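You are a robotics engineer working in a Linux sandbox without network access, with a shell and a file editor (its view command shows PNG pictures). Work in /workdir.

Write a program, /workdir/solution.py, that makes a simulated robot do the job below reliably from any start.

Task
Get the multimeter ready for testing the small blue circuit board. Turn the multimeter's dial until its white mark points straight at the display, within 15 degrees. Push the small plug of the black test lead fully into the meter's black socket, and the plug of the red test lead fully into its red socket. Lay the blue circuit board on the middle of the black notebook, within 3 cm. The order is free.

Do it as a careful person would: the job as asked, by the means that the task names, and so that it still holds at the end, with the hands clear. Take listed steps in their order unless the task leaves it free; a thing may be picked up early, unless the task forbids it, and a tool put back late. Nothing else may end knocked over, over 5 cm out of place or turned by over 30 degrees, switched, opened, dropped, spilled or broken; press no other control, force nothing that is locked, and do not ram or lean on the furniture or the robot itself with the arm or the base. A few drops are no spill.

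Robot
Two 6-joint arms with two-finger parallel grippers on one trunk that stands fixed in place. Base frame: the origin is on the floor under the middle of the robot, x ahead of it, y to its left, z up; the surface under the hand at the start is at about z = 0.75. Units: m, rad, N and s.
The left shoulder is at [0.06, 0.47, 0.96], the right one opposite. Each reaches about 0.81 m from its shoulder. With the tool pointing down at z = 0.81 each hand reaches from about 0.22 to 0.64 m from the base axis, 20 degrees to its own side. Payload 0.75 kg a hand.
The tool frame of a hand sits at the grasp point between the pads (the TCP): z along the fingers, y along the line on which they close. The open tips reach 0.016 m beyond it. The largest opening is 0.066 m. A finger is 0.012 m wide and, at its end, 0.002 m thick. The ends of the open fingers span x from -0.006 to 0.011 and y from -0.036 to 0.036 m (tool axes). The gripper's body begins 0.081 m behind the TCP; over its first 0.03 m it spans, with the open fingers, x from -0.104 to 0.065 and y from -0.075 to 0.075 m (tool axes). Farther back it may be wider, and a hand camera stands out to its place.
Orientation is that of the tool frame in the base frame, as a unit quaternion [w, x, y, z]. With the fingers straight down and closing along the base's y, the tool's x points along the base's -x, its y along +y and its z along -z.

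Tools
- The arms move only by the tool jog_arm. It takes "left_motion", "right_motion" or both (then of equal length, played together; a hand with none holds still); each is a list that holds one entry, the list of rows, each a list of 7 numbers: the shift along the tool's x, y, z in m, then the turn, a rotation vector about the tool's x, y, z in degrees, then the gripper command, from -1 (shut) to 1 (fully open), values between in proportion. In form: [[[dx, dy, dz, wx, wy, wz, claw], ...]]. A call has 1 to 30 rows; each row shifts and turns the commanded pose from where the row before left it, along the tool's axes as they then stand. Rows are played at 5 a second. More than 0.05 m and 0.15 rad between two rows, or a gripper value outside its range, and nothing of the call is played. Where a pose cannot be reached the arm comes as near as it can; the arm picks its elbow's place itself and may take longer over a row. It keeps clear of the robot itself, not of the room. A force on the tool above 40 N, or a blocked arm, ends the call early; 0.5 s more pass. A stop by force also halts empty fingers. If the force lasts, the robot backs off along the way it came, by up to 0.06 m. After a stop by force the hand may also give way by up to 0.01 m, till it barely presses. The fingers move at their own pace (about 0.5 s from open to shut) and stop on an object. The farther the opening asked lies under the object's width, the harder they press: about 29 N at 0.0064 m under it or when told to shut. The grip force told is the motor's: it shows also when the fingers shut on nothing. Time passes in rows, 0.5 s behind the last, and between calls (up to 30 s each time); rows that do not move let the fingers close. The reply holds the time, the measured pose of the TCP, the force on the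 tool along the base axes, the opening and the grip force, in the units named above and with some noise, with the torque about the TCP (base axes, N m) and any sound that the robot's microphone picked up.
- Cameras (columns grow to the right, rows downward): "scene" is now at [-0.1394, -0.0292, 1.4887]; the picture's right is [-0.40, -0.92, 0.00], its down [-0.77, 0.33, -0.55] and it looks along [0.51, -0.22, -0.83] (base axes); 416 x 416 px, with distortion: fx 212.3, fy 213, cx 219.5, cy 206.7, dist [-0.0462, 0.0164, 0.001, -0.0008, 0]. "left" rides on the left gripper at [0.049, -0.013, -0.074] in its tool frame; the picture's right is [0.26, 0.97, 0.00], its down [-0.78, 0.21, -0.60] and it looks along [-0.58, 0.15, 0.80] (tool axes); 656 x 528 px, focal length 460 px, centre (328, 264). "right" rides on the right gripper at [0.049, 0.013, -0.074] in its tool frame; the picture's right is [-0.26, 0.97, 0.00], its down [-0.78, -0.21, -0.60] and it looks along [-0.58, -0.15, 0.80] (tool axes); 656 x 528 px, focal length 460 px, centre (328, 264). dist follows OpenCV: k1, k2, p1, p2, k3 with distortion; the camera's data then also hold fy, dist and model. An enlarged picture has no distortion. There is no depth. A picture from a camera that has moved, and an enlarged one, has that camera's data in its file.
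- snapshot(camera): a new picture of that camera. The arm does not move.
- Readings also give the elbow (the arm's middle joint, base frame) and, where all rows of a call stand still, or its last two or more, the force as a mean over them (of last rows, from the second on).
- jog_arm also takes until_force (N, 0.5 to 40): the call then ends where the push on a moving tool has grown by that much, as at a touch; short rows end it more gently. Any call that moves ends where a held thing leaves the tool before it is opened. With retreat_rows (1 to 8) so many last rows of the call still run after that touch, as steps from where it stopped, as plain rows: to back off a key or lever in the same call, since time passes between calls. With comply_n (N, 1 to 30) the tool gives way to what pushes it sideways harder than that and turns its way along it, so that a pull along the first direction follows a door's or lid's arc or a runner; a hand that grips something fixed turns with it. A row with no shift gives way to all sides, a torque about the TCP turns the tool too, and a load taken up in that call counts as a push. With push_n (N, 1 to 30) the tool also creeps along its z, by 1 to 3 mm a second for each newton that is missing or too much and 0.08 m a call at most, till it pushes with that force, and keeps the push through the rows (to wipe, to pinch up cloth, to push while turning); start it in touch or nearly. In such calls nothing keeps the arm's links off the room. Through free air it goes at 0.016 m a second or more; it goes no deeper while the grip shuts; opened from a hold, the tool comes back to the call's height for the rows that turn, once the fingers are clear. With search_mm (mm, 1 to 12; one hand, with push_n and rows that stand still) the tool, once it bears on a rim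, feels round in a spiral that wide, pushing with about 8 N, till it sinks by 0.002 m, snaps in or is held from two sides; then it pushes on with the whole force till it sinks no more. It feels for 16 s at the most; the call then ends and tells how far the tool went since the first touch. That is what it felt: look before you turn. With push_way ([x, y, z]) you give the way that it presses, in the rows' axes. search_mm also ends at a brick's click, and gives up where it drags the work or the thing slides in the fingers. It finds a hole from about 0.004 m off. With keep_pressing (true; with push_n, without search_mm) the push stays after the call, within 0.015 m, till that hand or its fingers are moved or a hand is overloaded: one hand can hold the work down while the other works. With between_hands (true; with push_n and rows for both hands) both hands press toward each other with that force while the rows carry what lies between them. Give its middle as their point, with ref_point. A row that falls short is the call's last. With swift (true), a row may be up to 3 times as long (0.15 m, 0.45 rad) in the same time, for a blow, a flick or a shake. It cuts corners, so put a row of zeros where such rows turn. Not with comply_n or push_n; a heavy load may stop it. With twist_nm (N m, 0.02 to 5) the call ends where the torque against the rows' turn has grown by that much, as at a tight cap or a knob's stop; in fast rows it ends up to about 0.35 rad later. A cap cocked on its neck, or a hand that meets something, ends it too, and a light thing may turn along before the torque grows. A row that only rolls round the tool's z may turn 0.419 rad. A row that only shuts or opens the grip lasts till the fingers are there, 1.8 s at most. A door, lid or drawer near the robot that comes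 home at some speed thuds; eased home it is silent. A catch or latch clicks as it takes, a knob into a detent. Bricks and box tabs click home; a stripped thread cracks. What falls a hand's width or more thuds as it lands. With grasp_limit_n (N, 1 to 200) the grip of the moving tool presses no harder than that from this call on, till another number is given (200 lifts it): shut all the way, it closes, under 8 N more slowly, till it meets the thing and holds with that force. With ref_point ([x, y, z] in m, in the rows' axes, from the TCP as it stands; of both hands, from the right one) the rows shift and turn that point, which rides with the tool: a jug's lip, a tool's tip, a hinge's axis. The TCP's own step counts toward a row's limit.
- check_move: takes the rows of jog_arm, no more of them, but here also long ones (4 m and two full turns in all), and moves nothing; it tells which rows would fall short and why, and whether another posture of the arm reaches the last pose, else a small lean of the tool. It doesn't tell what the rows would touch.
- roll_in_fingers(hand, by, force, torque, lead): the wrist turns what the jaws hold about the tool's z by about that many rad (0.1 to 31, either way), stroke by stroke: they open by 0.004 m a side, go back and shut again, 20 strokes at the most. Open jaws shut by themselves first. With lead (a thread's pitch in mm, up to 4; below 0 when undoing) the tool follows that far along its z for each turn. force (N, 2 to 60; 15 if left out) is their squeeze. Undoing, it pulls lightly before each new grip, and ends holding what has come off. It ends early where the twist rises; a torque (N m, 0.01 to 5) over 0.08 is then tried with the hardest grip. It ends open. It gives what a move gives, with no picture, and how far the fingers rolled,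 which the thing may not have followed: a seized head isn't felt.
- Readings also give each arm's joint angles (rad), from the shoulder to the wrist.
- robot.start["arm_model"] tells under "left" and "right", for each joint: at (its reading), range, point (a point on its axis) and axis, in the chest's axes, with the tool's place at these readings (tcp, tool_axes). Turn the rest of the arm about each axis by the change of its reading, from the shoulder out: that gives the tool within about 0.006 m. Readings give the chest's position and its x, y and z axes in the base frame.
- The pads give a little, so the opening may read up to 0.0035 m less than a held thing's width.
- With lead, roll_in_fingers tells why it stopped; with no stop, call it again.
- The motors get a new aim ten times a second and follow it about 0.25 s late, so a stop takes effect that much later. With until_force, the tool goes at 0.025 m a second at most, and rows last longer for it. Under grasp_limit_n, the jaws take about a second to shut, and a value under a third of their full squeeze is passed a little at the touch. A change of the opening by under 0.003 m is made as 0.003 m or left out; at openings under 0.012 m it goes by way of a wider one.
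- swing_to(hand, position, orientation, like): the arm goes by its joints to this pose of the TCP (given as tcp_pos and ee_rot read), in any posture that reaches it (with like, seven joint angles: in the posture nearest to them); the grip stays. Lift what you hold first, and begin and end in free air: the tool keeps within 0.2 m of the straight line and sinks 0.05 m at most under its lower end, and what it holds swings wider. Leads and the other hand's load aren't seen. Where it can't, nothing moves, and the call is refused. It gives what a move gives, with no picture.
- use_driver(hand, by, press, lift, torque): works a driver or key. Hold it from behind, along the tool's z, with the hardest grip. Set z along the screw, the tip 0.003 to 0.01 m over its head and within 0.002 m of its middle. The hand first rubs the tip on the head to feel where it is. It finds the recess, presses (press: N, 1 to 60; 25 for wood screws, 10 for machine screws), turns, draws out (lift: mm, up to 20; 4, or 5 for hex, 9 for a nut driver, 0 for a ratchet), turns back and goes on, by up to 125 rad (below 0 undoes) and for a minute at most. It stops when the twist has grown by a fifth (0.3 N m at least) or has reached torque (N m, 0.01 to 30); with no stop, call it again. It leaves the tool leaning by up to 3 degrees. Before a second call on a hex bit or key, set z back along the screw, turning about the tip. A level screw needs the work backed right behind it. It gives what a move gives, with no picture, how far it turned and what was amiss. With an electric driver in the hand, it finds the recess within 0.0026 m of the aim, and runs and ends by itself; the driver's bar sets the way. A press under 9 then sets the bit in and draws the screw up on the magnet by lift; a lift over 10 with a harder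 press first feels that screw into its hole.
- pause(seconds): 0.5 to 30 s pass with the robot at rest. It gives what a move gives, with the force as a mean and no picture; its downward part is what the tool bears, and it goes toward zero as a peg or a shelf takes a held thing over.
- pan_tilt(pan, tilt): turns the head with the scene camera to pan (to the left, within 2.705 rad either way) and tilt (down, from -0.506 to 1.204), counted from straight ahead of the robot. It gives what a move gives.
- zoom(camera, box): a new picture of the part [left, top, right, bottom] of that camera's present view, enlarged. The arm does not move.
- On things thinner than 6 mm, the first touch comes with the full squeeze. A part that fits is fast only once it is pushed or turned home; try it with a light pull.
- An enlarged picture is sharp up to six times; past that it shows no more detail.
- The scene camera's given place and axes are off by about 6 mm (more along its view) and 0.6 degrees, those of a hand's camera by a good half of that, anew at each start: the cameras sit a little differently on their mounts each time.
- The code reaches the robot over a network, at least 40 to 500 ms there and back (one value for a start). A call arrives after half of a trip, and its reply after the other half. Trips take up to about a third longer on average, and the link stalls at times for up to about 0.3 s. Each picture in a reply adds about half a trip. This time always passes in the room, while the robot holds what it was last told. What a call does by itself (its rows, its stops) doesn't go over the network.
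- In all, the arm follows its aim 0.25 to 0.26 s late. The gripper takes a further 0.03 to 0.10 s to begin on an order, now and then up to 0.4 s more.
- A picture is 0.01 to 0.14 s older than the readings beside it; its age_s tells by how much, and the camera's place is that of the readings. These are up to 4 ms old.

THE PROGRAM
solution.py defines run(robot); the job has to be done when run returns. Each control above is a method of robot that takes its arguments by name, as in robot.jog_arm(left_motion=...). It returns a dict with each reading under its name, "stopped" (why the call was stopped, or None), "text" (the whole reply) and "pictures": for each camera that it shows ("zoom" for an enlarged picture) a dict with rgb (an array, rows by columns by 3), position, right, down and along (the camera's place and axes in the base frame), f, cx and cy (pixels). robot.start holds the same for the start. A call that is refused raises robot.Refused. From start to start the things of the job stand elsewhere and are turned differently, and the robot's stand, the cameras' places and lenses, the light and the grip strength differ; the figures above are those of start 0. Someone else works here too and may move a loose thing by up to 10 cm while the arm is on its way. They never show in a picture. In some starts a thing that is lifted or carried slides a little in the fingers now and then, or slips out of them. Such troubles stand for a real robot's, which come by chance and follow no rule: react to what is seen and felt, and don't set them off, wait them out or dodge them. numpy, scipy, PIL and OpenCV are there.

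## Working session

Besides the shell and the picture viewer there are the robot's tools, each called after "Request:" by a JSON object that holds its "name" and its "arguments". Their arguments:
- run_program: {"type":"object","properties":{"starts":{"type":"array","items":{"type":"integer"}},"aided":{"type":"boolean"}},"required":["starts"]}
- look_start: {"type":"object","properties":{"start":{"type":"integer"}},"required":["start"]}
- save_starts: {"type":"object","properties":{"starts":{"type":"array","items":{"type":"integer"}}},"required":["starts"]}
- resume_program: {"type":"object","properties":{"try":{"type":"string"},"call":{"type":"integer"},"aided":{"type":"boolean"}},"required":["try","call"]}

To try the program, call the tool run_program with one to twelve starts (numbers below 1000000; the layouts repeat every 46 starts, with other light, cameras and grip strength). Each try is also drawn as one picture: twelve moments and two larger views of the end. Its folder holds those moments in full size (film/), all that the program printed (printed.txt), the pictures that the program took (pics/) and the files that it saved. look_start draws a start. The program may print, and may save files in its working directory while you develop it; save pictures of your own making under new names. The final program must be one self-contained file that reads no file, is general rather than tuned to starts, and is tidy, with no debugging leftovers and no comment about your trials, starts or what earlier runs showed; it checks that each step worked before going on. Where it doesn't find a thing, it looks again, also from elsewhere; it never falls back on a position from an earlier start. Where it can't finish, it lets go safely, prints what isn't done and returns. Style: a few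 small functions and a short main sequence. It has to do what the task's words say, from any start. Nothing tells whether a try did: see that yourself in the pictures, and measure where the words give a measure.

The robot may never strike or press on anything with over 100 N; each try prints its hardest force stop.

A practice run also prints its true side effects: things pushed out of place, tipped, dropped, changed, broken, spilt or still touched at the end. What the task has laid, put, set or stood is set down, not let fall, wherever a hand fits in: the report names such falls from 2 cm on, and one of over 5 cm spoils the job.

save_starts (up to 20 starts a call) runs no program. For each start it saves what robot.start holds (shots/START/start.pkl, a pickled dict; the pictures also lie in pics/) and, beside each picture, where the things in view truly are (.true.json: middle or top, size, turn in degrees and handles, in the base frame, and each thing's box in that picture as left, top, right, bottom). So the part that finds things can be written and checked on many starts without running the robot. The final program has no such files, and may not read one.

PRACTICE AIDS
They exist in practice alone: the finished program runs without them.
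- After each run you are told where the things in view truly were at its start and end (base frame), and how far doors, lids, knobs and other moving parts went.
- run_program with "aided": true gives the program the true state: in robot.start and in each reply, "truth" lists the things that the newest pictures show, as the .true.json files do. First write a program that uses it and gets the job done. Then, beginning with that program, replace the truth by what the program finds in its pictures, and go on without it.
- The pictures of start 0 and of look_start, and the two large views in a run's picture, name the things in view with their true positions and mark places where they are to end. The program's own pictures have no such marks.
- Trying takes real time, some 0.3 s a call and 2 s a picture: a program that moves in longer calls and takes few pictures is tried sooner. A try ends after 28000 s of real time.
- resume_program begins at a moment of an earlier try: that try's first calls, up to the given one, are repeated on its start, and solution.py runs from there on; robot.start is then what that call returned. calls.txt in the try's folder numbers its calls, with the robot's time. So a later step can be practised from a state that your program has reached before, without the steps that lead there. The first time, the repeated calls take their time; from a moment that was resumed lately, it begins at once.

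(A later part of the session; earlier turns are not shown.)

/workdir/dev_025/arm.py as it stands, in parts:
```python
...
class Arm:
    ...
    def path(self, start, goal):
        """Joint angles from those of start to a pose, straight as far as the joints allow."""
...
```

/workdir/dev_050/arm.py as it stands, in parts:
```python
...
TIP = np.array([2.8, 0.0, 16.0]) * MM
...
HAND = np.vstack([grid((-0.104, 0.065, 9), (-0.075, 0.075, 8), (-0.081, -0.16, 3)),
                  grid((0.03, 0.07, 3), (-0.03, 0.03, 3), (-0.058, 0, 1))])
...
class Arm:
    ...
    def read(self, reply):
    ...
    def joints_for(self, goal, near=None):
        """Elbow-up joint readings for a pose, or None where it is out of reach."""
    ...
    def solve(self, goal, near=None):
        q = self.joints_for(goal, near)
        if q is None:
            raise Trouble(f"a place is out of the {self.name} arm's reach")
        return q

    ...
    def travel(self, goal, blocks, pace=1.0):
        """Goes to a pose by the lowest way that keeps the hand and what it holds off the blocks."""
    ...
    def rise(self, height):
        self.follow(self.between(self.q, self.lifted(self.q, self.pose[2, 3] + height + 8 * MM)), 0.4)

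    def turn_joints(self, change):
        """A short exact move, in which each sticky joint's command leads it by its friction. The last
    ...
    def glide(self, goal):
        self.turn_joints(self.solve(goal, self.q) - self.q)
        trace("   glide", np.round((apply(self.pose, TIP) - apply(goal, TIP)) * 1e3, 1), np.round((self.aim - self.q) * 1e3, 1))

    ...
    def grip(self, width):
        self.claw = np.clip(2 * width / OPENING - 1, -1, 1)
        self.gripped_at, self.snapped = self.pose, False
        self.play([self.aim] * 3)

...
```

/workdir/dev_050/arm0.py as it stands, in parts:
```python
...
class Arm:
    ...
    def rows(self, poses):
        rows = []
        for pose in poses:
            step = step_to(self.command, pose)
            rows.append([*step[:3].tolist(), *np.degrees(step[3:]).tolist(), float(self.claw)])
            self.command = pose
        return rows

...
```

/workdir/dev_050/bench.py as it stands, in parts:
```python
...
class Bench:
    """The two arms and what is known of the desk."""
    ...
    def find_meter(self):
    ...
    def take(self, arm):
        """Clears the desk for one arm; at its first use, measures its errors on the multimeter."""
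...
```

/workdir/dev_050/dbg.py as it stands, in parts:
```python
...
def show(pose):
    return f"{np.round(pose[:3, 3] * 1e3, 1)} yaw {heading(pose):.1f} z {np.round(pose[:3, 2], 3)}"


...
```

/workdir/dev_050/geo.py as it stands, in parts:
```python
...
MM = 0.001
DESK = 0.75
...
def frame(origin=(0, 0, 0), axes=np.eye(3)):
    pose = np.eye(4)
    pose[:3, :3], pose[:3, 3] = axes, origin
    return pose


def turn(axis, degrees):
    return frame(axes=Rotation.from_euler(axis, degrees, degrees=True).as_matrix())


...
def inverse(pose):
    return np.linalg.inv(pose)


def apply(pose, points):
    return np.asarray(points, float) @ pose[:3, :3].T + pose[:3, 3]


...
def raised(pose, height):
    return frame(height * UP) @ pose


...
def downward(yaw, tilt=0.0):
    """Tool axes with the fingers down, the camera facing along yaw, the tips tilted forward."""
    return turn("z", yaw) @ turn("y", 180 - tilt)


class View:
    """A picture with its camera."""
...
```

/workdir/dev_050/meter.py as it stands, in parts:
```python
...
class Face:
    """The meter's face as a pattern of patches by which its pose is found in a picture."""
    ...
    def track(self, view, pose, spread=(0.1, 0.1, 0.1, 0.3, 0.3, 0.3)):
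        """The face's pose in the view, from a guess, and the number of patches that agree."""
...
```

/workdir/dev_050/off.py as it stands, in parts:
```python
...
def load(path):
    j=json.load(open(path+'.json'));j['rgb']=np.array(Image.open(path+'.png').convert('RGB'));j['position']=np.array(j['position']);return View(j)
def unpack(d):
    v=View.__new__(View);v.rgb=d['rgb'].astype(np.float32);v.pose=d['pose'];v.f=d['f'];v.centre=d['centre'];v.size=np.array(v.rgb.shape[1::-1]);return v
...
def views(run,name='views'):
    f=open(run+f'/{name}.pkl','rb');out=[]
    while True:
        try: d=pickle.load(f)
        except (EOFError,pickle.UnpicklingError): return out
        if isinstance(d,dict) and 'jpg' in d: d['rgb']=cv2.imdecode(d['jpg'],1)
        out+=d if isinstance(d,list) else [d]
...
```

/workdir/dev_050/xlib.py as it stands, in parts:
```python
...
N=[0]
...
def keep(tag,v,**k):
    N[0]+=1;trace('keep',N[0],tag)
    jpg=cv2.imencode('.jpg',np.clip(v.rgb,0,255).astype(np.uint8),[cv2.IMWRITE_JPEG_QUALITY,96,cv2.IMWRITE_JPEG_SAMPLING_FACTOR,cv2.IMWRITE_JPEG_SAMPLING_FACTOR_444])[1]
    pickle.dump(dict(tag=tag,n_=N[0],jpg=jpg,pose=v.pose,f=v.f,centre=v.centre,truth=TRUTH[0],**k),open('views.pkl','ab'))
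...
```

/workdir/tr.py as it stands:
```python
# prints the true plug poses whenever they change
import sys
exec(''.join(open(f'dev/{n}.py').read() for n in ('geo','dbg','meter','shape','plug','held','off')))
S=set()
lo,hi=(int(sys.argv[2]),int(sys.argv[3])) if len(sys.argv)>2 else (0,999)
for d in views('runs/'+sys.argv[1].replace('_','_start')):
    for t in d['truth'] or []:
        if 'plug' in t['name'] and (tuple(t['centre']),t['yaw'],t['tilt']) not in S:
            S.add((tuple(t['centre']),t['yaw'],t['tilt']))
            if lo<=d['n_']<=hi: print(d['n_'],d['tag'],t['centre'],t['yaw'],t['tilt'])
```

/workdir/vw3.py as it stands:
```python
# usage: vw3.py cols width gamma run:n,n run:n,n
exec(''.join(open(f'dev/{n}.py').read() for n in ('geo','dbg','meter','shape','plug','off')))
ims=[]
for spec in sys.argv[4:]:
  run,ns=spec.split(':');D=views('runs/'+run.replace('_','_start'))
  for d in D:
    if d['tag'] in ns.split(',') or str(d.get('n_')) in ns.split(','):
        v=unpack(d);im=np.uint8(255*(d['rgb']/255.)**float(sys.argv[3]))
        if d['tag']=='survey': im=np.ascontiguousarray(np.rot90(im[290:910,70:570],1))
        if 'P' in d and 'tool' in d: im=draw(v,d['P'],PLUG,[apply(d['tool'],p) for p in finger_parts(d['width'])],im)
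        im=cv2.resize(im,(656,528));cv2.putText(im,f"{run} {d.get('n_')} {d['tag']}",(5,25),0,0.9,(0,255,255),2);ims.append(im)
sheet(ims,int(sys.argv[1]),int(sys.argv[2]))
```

```bash
cd /workdir && python3 - <<'E'
import glob,re
from collections import Counter
C=Counter();rows=[]
for f in sorted(glob.glob('runs/04[1-9]*/log.txt')+glob.glob('runs/05*/log.txt')):
    L=open(f).read().split('\n');seq=[]
    for i,l in enumerate(L):
        if l.startswith('  press'):
            seq.append(float(re.findall(r'\[(.*?)\]',l)[0].split()[2]))
        if l.startswith('PUSH'):
            w=l.split();C[(w[-1],int(w[-2]))]+=1
            if w[-1]=='False' or int(w[-2])>=22: rows.append((f[5:-8],i,w[1:],seq))
            seq=[]
print(sorted(C.items()))
for r in rows: print(*r)
E
```

```text
[(('False', 14), 1), (('False', 22), 1), (('False', 30), 2), (('False', 34), 6), (('False', 38), 1), (('True', 6), 8), (('True', 10), 19), (('True', 14), 18), (('True', 18), 12), (('True', 22), 10), (('True', 26), 2), (('True', 30), 1), (('True', 34), 2)]
041_start13 216 ['left', '0.074', '34', 'False'] [0.9, 0.5, -0.1, -0.5, -0.7, -1.6, -2.3, -2.5]
041_start13 245 ['left', '0.048', '34', 'False'] [1.5, 1.4, 1.1, 1.0, 0.8, 0.8, -1.6, -1.8]
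041_start20 145 ['left', '0.266', '34', 'True'] [0.6, 0.5, 0.3, 0.3, 0.2, 0.1, -0.1, -0.9]
041_start6 240 ['left', '0.163', '34', 'True'] [2.2, 2.1, 2.0, 2.1, 1.7, 1.4, 0.9, -0.7]
042_start0 186 ['right', '0.141', '22', 'True'] [1.5, 1.5, 1.4, 1.3, 0.3]
042_start23 148 ['right', '0.079', '34', 'False'] [1.6, 1.5, 1.6, 1.5, 1.4, 1.4, 1.4, 1.4]
042_start24 202 ['left', '0.03', '22', 'True'] [3.1, 2.9, 2.2, 2.2, 1.2]
043_start46 221 ['right', '0.132', '26', 'True'] [2.6, 2.5, 2.2, 2.1, 1.8, 0.0]
043_start46 304 ['right', '0.135', '22', 'True'] [2.1, 2.0, 2.0, 1.6, 0.7]
043_start48 220 ['right', '0.136', '22', 'True'] [1.5, 0.7, 0.1, -0.1, -1.2]
043_start48 377 ['left', '0.037', '22', 'True'] [1.5, 1.3, 1.1, 0.9, -1.3]
043_start56 513 ['right', '0.08', '30', 'True'] [2.6, 2.3, 2.2, 2.1, 2.0, 1.6, 0.0]
043_start71 188 ['left', '0.081', '30', 'False'] [-0.6, -0.7, -0.7, -0.9, -1.0, -2.0, -3.2]
043_start71 215 ['left', '0.083', '22', 'True'] [1.5, 1.4, 1.4, 1.4, 0.1]
044_start68 199 ['left', '0.189', '22', 'True'] [0.3, -0.4, -0.9, -1.2, -3.5]
049_start56 753 ['right', '0.064', '34', 'False'] [1.1, 1.1, 1.1, 1.0, 1.0, 1.1, 1.0, 0.9]
049_start68 534 ['left', '0.146', '30', 'False'] [-0.2, -0.4, -0.4, -1.6, -1.7, -2.1, -4.2]
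050_start27 243 ['right', '0.092', '22', 'True'] [2.0, 2.0, 1.9, 1.9, 0.8]
050_start30 142 ['left', '0.095', '26', 'True'] [1.5, 1.4, 1.4, 1.3, 1.1, 0.2]
050_start32 236 ['left', '0.079', '22', 'True'] [2.3, 2.1, 1.5, 0.8, -1.1]
050_start56 254 ['left', '0.068', '22', 'False'] [1.8, 1.8, 0.5, 0.0, -2.5]
050_start56 279 ['left', '0.071', '14', 'False'] [1.2, -0.9, -1.2]
050_start56 342 ['left', '0.066', '22', 'True'] [1.5, 1.6, 1.4, 1.4, 0.2]
052_start75 169 ['right', '0.083', '34', 'False'] [1.4, 0.4, 0.4, 0.3, 0.2, 0.1, -1.9, -2.1]
052_start75 293 ['left', '0.093', '38', 'False'] [1.9, 1.9, 1.7, 1.7, 1.8, 1.1, -0.5, -2.2, -7.0]
052_start78 239 ['left', '0.125', '34', 'False'] [1.2, 0.7, 0.7, 0.6, 0.6, 0.5, -0.3, -2.1]
```

```bash
cd /workdir && cat > a73.py <<'E'
exec(''.join(open(f'dev/{n}.py').read() for n in ('geo','dbg','meter','shape','plug','held','off')))
import os
F=Face();S=(0.003, 0.003, 0.001, 0.007, 0.007, 0.02)
for f in sorted(glob.glob('runs/04[1-9]*/log.txt')+glob.glob('runs/05*/log.txt')):
    L=open(f).read().split('\n');run=os.path.dirname(f)
    idx=[i for i,l in enumerate(L) if l.startswith('PUSH') and l.endswith('False')]
    if not idx: continue
    D={d['n_']:d for d in views(run)};N={n['n_']:n for n in views(run,'notes') if n['tag']=='over'}
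    for i in idx:
        j=next((k for k in range(i,min(i+16,len(L))) if L[k].startswith('glimpse')),None)
        if j is None: print(run,i,'no glimpse');continue
        n=int(L[j+1].split()[1]);d=D[n];v=unpack(d);o=N[n]
        tz=[t['centre'][2] for t in d['truth'] if t['name']=='multimeter']
        a=[F.track(v,g,S) for g in (d.get('guess',o['meter']),o['plug']@inverse(o['place']),frame(o['plug'][:3,3]-apply(o['meter'],o['place'][:3,3]))@o['meter'])]
        print(run,n,tz,[x[1] for x in a],[round(x[0][2,3]*1e3,1) for x in a],L[j][:14],L[j+2])
E
python3 a73.py
```

```text
runs/041_start13 55 [0.763] [np.int64(25), 0, 0] [np.float64(775.4), np.float64(784.8), np.float64(789.7)] glimpse 25 30    over [-2.2  0.2 14.3  0.6  7.9  0.6]Traceback (most recent call last):
  File "/workdir/a73.py", line 12, in <module>
    n=int(L[j+1].split()[1]);d=D[n];v=unpack(d);o=N[n]
                                                  ~^^^
KeyError: 61
```

```bash
cd /workdir && sed -i 's/        n=int(L\[j+1\].split()\[1\]);d=D\[n\];v=unpack(d);o=N\[n\]/        n=int(L[j+1].split()[1])\n        if n not in N: continue\n        d=D[n];v=unpack(d);o=N[n]/' a73.py && python3 a73.py | sed 's/np.int64//g; s/np.float64//g'
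```

```text
runs/041_start13 55 [0.763] [(25), 0, 0] [(775.4), (784.8), (789.7)] glimpse 25 30    over [-2.2  0.2 14.3  0.6  7.9  0.6]
runs/042_start23 35 [0.763] [(30), 0, 0] [(775.9), (806.8), (806.3)] glimpse 30 37    over [-4.2 -0.1 30.5  0.3  1.   1.7]
runs/043_start71 43 [0.763] [(28), 0, 0] [(775.4), (787.1), (788.7)] glimpse 28 18    over [ 2.5 -1.3 13.2 -0.5 -1.8 -0.1]
runs/049_start56 178 [0.763] [(11), 0, 0] [(774.5), (786.6), (786.6)] glimpse 11 29    over [ 0.9  0.6 12.1  0.2 -0.1  0.5]
runs/049_start68 125 [0.763] [(27), 0, 0] [(776.3), (792.1), (791.6)] glimpse 27 29    over [ 1.7  1.1 15.3  0.3  0.8 -0.1]
runs/050_start56 61 [0.763] [(29), 0, 0] [(774.7), (791.3), (790.3)] glimpse 29 32    over [-0.2  3.2 15.6 -0.  -2.1 -1.9]
runs/050_start56 67 [0.763] [(29), 0, 0] [(774.5), (785.2), (788.8)] glimpse 29 31    over [-0.   2.1 14.3 -0.3  6.9  0.9]
runs/052_start75 39 [0.771] [0, (13), (13)] [(775.2), (783.3), (783.4)] glimpse 0 19 [   over [ 2.7  0.4 10.6  0.5 -2.   0.6]
runs/052_start75 293 no glimpse
runs/052_start78 57 [0.776] [0, (11), (11)] [(776.1), (788.9), (788.9)] glimpse 0 24 [   over [ 1.1 -0.2 14.3  0.2 -0.6 -0.3]
```

```bash
cd /workdir && python3 tr.py 052_94 | head -70; grep -nE "PLAN|TROUBLE|SWING|STOP|shut|stood|guess" runs/052_start94/log.txt | cut -c1-170 | head -70; python3 vw3.py 4 480 0.6 052_94:1,9,10,11,12,13,14,15,16,17,18,19
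```

```text
2 sight [0.367, -0.221, 0.757] -66.0 0
3 sight [0.228, 0.06, 0.757] 132.0 0
11 laid [0.367, -0.221, 0.757] -66.0 1
12 laid [0.361, -0.237, 0.756] -34.0 79
14 board [0.36, -0.238, 0.754] -36.0 90
36 held [0.226, 0.056, 0.775] 132.0 1
37 held [0.348, -0.053, 0.806] -87.0 3
39 held [0.33, -0.058, 0.794] -88.0 2
40 sight [0.33, -0.059, 0.794] -88.0 2
41 held [0.331, -0.059, 0.791] -88.0 2
42 sight [0.331, -0.059, 0.79] -88.0 2
43 touch [0.33, -0.06, 0.786] -88.0 2
45 held [0.33, -0.06, 0.784] -88.0 0
56 stood [0.399, -0.242, 0.799] 20.0 19
57 stood [0.408, -0.252, 0.756] 9.0 70
61 stood [0.4, -0.243, 0.799] 32.0 19
62 stood [0.411, -0.255, 0.757] 22.0 74
66 stood [0.408, -0.241, 0.796] 65.0 18
67 stood [0.423, -0.247, 0.756] 55.0 81
72 stood [0.26, -0.227, 0.797] -150.0 13
73 stood [0.242, -0.221, 0.756] -126.0 90
78 plug [0.242, -0.218, 0.756] -126.0 90
83 plug [0.241, -0.218, 0.756] -126.0 90
87 plug [0.241, -0.218, 0.756] -127.0 90
92 sight [0.24, -0.217, 0.756] -127.0 90
99 plug [0.239, -0.216, 0.756] -128.0 90
108 plug [0.237, -0.215, 0.756] -128.0 90
113 plug [0.234, -0.215, 0.756] -129.0 90
116 stood [0.256, -0.253, 0.798] -93.0 18
117 stood [0.234, -0.267, 0.756] -56.0 90
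156 stood [0.318, -0.264, 0.8] 1.0 19
157 stood [0.323, -0.284, 0.756] 1.0 90
170 stood [0.338, -0.242, 0.799] 0.0 19
171 stood [0.349, -0.264, 0.759] 21.0 67
35:dial shut None [375.1 -53.6 796.7] yaw -90.3 z [-0.007 -0.005 -1.   ] [-8.2 -8.7  3.8] [0.37, -0.27, 0.0] 0.0058 33.0 []
50:PLAN leads 2 0.011 True -0.0015
51:PLAN shift right [ 353.9 -167.9  767.1] yaw -68.5 z [-0.064  0.162 -0.985] [ 330.  -200.   767.1] yaw -68.5 z [-0.064  0.162 -0.985]
56:lead shut None [ 353.5 -168.8  764.8] yaw -68.3 z [-0.067  0.159 -0.985] [-9.2 -8.7  3.3] [0.15, -0.19, -0.13] 0.001 33.0 []
70:PLAN leads 3 0.031 False 0.02
71:PLAN board right 0.054 0.066 [ 355.7 -131.4  767.5] yaw -104.0 z [ 0.063  0.251 -0.966] [ 604.3 -177.5  780.8] yaw -151.8 z [ 0.414  0.222 -0.883]
78:board shut None [ 354.8 -130.2  765.3] yaw -103.7 z [ 0.064  0.253 -0.965] [-9.4 -6.7  7.2] [0.06, -0.07, 0.01] 0.0406 32.4 []
90:guess 0.74 [237.2  70.7 750. ] yaw -40.0 z [0. 0. 1.]
114:guess 0.58 [ 373.6 -234.4  750. ] yaw 60.0 z [0. 0. 1.]
120:guess 0.55 [ 298.3 -311.2  750. ] yaw -80.0 z [0. 0. 1.]
126:guess 0.55 [ 297.8 -310.8  750. ] yaw -80.0 z [0. 0. 1.]
129:guess 0.53 [446.2 -21.  750. ] yaw 180.0 z [0. 0. 1.]
130:guess 0.52 [317.  -59.1 750. ] yaw 80.0 z [0. 0. 1.]
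131:guess 0.43 [ 419.3 -130.7  750. ] yaw -20.0 z [0. 0. 1.]
133:guess 0.44 [ 354.4 -116.1  750. ] yaw 100.0 z [0. 0. 1.]
134:guess 0.43 [293.6 -72.1 750. ] yaw 100.0 z [0. 0. 1.]
135:guess 0.35 [230.1  77.9 750. ] yaw 100.0 z [0. 0. 1.]
137:guess 0.5 [383.9  54.5 750. ] yaw 140.0 z [0. 0. 1.]
143:guess 0.42 [314.9  35.9 750. ] yaw -80.0 z [0. 0. 1.]
144:guess 0.41 [363.2  35.6 750. ] yaw -60.0 z [0. 0. 1.]
146:guess 0.48 [418.3 180.1 750. ] yaw -40.0 z [0. 0. 1.]
153:guess 0.44 [385.8  91.2 750. ] yaw 120.0 z [0. 0. 1.]
154:guess 0.43 [408.1 152.3 750. ] yaw -40.0 z [0. 0. 1.]
156:guess 0.6 [449.7 -28.3 750. ] yaw 180.0 z [0. 0. 1.]
162:guess 0.54 [378.9 -20.3 750. ] yaw 0.0 z [0. 0. 1.]
163:guess 0.5 [396.8 -20.6 750. ] yaw 0.0 z [0. 0. 1.]
165:guess 0.44 [365.4  57.  750. ] yaw -160.0 z [0. 0. 1.]
166:guess 0.43 [329.8  63.8 750. ] yaw 60.0 z [0. 0. 1.]
167:guess 0.43 [347.6  41.2 750. ] yaw 60.0 z [0. 0. 1.]
169:guess 0.4 [ 294.6 -261.4  750. ] yaw 80.0 z [0. 0. 1.]
170:guess 0.37 [311.5  17.5 750. ] yaw 0.0 z [0. 0. 1.]
171:guess 0.37 [368.4   6.8 750. ] yaw 160.0 z [0. 0. 1.]
173:guess 0.6 [ 296.4 -334.   750. ] yaw -100.0 z [0. 0. 1.]
179:guess 0.58 [ 297.7 -292.7  750. ] yaw 100.0 z [0. 0. 1.]
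185:guess 0.44 [ 423.1 -174.   750. ] yaw 180.0 z [0. 0. 1.]
186:TROUBLE the black plug was not found 
193:PLAN red 1.28 right flip 180 tilt 12 swing 90
204:plug shut None [235.6  60.4 770.9] yaw -49.4 z [-0.143  0.114 -0.983] [-4.6 -8.   3.7] [0.08, -0.02, -0.03] 0.0077 33.3 []
249:guess 0.58 [ 373.6 -234.4  750. ] yaw 60.0 z [0. 0. 1.]
250:guess 0.55 [289.  -37.6 750. ] yaw 100.0 z [0. 0. 1.]
251:guess 0.54 [ 298.3 -311.2  750. ] yaw -80.0 z [0. 0. 1.]
253:guess 0.66 [281.4 -40.3 750. ] yaw 100.0 z [0. 0. 1.]
260:guess 0.61 [272.2   2.5 750. ] yaw -80.0 z [0. 0. 1.]
267:guess 0.6 [272.1   2.7 750. ] yaw -80.0 z [0. 0. 1.]
269:guess 0.66 [283.4 -39.6 750. ] yaw 100.0 z [0. 0. 1.]
270:guess 0.62 [274.2   2.9 750. ] yaw -80.0 z [0. 0. 1.]
271:guess 0.56 [284.9 -44.1 750. ] yaw -80.0 z [0. 0. 1.]
273:guess 0.65 [284.6 -36.5 750. ] yaw 100.0 z [0. 0. 1.]
274:guess 0.61 [276.9  -4.5 750. ] yaw 100.0 z [0. 0. 1.]
275:guess 0.56 [326.7 -11.3 750. ] yaw 20.0 z [0. 0. 1.]
277:guess 0.47 [445.9 237.2 750. ] yaw -20.0 z [0. 0. 1.]
278:guess 0.42 [442.3 187.5 750. ] yaw 40.0 z [0. 0. 1.]
279:guess 0.42 [331.7  18.5 750. ] yaw 160.0 z [0. 0. 1.]
282:guess 0.61 [283.7 -48.6 750. ] yaw 100.0 z [0. 0. 1.]
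283:guess 0.58 [277.3 -19.6 750. ] yaw 100.0 z [0. 0. 1.]
284:guess 0.56 [275.4  -6.8 750. ] yaw -80.0 z [0. 0. 1.]
286:guess 0.63 [286.7 -47.9 750. ] yaw 100.0 z [0. 0. 1.]
287:guess 0.6 [280.3 -18.6 750. ] yaw 100.0 z [0. 0. 1.]
288:guess 0.57 [278.1  -6.2 750. ] yaw -80.0 z [0. 0. 1.]
290:guess 0.64 [ 292.7 -331.6  750. ] yaw -100.0 z [0. 0. 1.]
296:guess 0.6 [286.6 -39.5 750. ] yaw -80.0 z [0. 0. 1.]
297:guess 0.52 [ 293.7 -298.8  750. ] yaw -100.0 z [0. 0. 1.]
299:guess 0.63 [ 371.7 -246.   750. ] yaw 160.0 z [0. 0. 1.]
305:PLAN black 0.0 right flip 348 tilt 0 swing LYING
313:plug shut None [ 360.9 -237.4  763.8] yaw -38.9 z [ 0.055 -0.048 -0.997] [-3.7 -5.5  5.7] [0.38, -0.34, -0.05] 0.0058 33.3 []
314:STOPOVER [ 410. -240.  790.] yaw -150.0 z [ 0.155 -0.268  0.951]
318:plug stood None [ 396.1 -237.3  803.3] yaw 18.7 z [ 0.287 -0.909 -0.301] [-0.3  0.   3.1] [-0.17, -0.02, -0.17] 0.0058 33.3 []
319:keep 56 stood
321:keep 57 stood
326:PLAN black 0.0 right flip 348 tilt 0 swing LYING
```

View /workdir/pics/m.png

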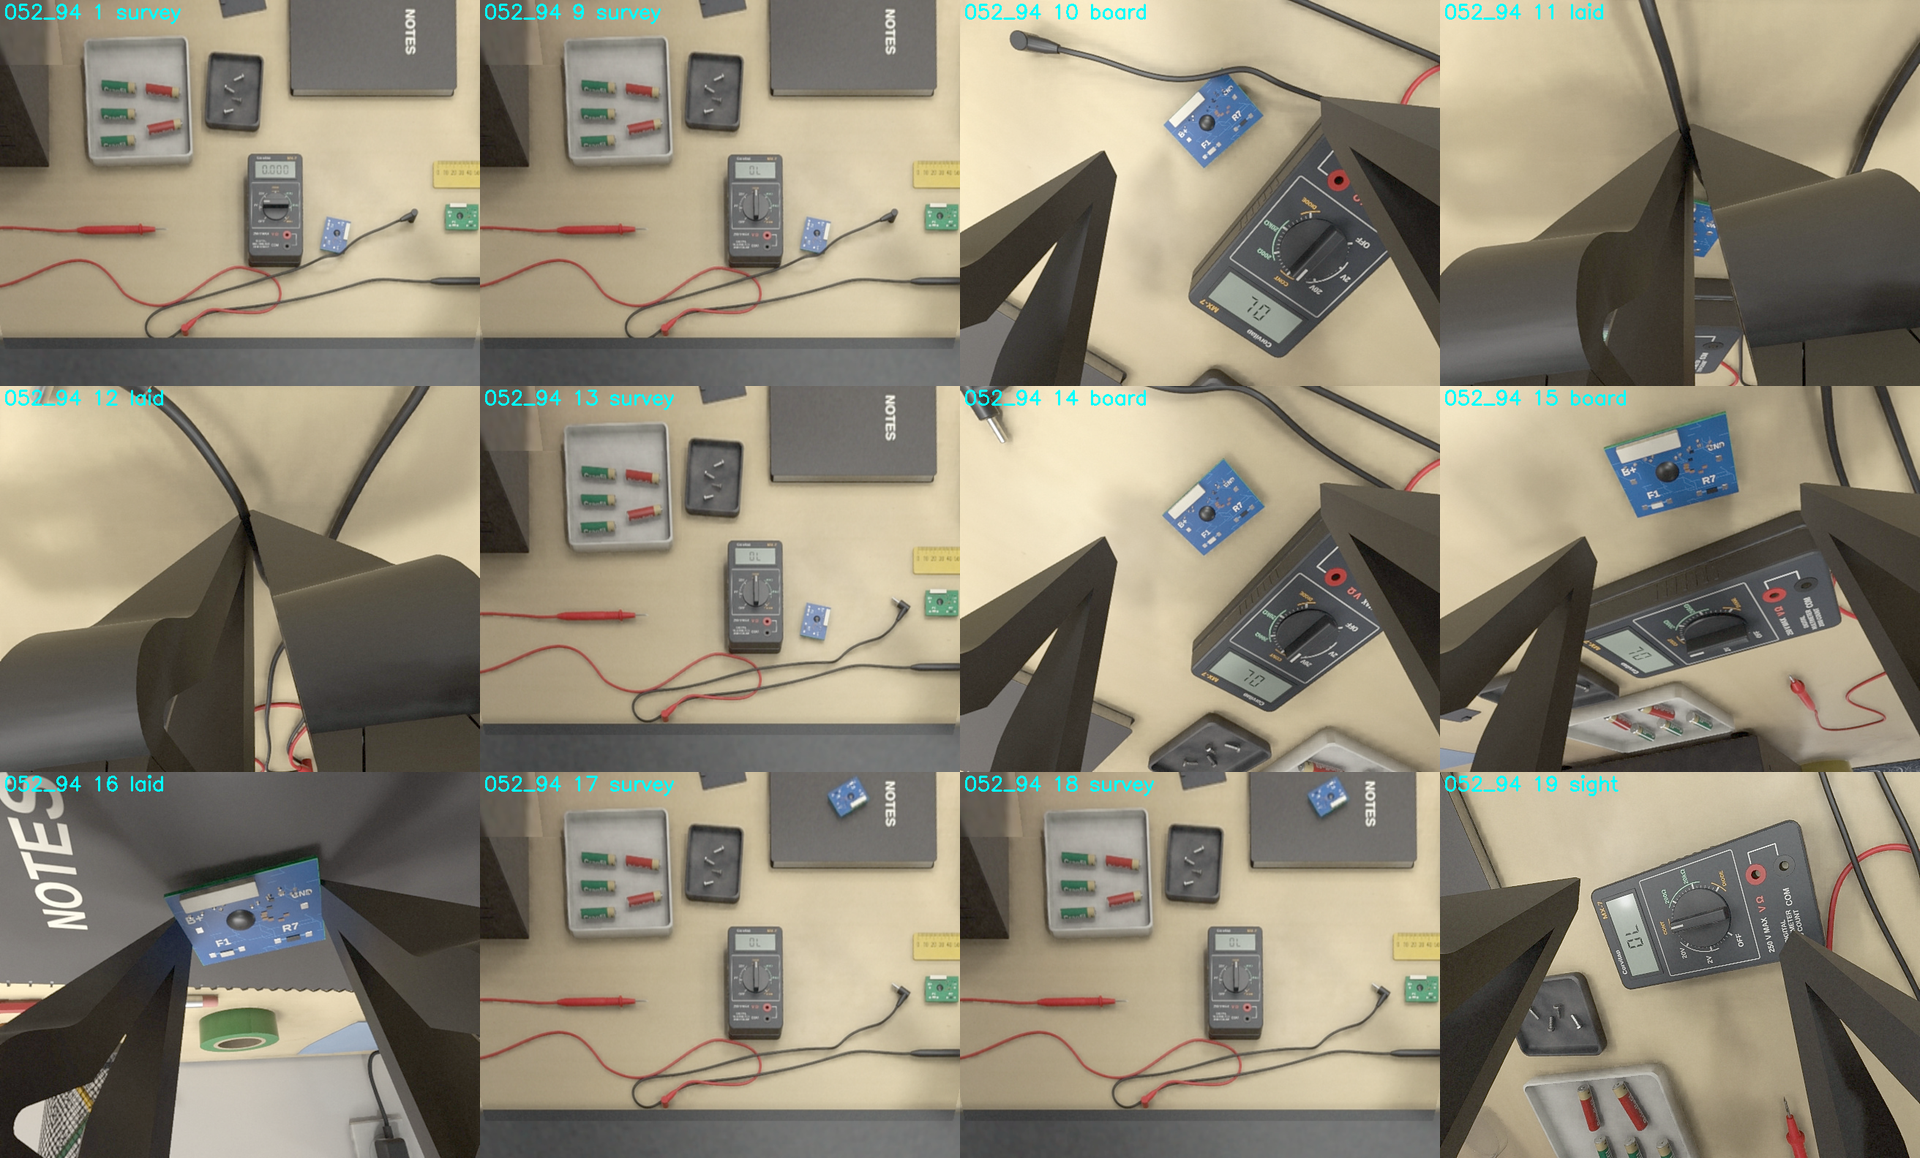

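```bash
cd /workdir && grep -n -A22 "def .*ly\|def set_up\|def stand_up" dev_041/lead.py | head -70; cat dev/e20.py; cat > dev/e23.py <<'E'


def run(robot):
    bench = Bench(robot)
    bench.find_meter()
    arm = bench.arms[1]
    bench.take(arm)
    arm.grip(7 * MM)
    for lean, yaw in ((72, -90), (62, -90), (-72, 90), (-62, 90)):
        for dy in (0, 30, -30, 60, -60):
            for sgn in (1, -1):
                pose = frame([0.36, -0.02, DESK + 0.065]) @ downward(yaw + 90 + dy) @ turn("x", abs(lean) * sgn) @ frame(-TIP)
                ok = arm.joints_for(pose) is not None and arm.joints_for(raised(pose, -0.06)) is not None
                if ok and pose[1, 2] > 0.5: break
            else: continue
            break
        else:
            pose = None
        print(lean, None if pose is None else show(pose))
        if pose is None or lean < 0: continue
        pose = frame([0, 0, 0]) @ pose
        arm.travel(raised(pose, 0.05), bench.blocks)
        arm.glide(pose)
        for k in range(1, 14):
            goal = raised(pose, -0.005 * k)
            arm.turn_joints(arm.solve(goal, arm.q) - arm.q)
            low = apply(arm.pose, HAND)[:, 2].min()
            print(k, round((apply(arm.pose, TIP)[2] - DESK) * 1e3, 1), round((apply(goal, TIP)[2] - DESK) * 1e3, 1), round((low - DESK) * 1e3, 1), arm.force[2], round(np.degrees(np.arccos(-arm.pose[2, 2]))))
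            if apply(arm.pose, TIP)[2] - apply(goal, TIP)[2] > 0.007: break
        keep("stood", View(robot.snapshot(camera="scene")["pictures"]["scene"]))
        arm.rise(0.05)
E
./mk.sh xlib.py main.py e23.py; python3 - <<'E'
import json,glob
for s in range(0,34):
    for f in glob.glob(f'/workdir/shots/{s}/pics/*scene*.true.json'):
        J=json.load(open(f));J=J if isinstance(J,list) else J.get('things',[])
        print(s,[(t['name'][:8],t['centre'][:2]) for t in J if t['name'] in('multimeter','salvaged circuit board')])
E
```

```text
REAL, DROPPED = seat_plug, set()
def seat_plug(bench, arm, colour, place, held):
    if colour in DROPPED:
        return REAL(bench, arm, colour, place, held)
    DROPPED.add(colour)
    rng = np.random.default_rng(int(abs(bench.meter[0, 3]) * 1e5) + len(DROPPED))
    for _ in range(30):
        pose = bench.meter @ frame([*rng.uniform(-0.035, 0.02, 1), *rng.uniform(-0.02, 0.035, 1), 0.028]) @ place @ inverse(held)
        if arm.reaches(pose, bench.blocks):
            break
    arm.travel(pose, bench.blocks, 0.7)
    arm.grip(0.03)
    trace("DROPPED", colour, np.round(apply(inverse(bench.meter), apply(arm.pose, TIP)) * 1e3))
    raise Trouble("dropped")
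0 [('multimet', [0.353, -0.048]), ('salvaged', [0.3, -0.166])]
1 [('multimet', [0.417, 0.069]), ('salvaged', [0.42, -0.127])]
2 [('multimet', [0.37, -0.05]), ('salvaged', [0.346, -0.128])]
3 [('multimet', [0.276, -0.019]), ('salvaged', [0.39, -0.036])]
4 [('multimet', [0.297, 0.042]), ('salvaged', [0.281, -0.157])]
5 [('multimet', [0.416, -0.017]), ('salvaged', [0.433, -0.126])]
6 [('multimet', [0.308, 0.132]), ('salvaged', [0.364, -0.047])]
7 [('multimet', [0.36, -0.011]), ('salvaged', [0.307, -0.092])]
8 [('multimet', [0.348, 0.067]), ('salvaged', [0.291, -0.024])]
9 [('multimet', [0.385, 0.041]), ('salvaged', [0.405, -0.08])]
10 [('multimet', [0.428, -0.008]), ('salvaged', [0.356, -0.157])]
11 [('multimet', [0.348, 0.103]), ('salvaged', [0.346, -0.042])]
12 [('multimet', [0.442, -0.007]), ('salvaged', [0.435, -0.119])]
13 [('multimet', [0.416, -0.002]), ('salvaged', [0.401, -0.131])]
14 [('multimet', [0.351, 0.096]), ('salvaged', [0.249, -0.098])]
15 [('multimet', [0.391, 0.094]), ('salvaged', [0.401, -0.128])]
16 [('multimet', [0.457, 0.07]), ('salvaged', [0.448, -0.077])]
17 [('multimet', [0.377, -0.042]), ('salvaged', [0.385, -0.175])]
18 [('multimet', [0.361, 0.085]), ('salvaged', [0.377, -0.037])]
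19 [('multimet', [0.359, 0.083]), ('salvaged', [0.358, -0.103])]
```

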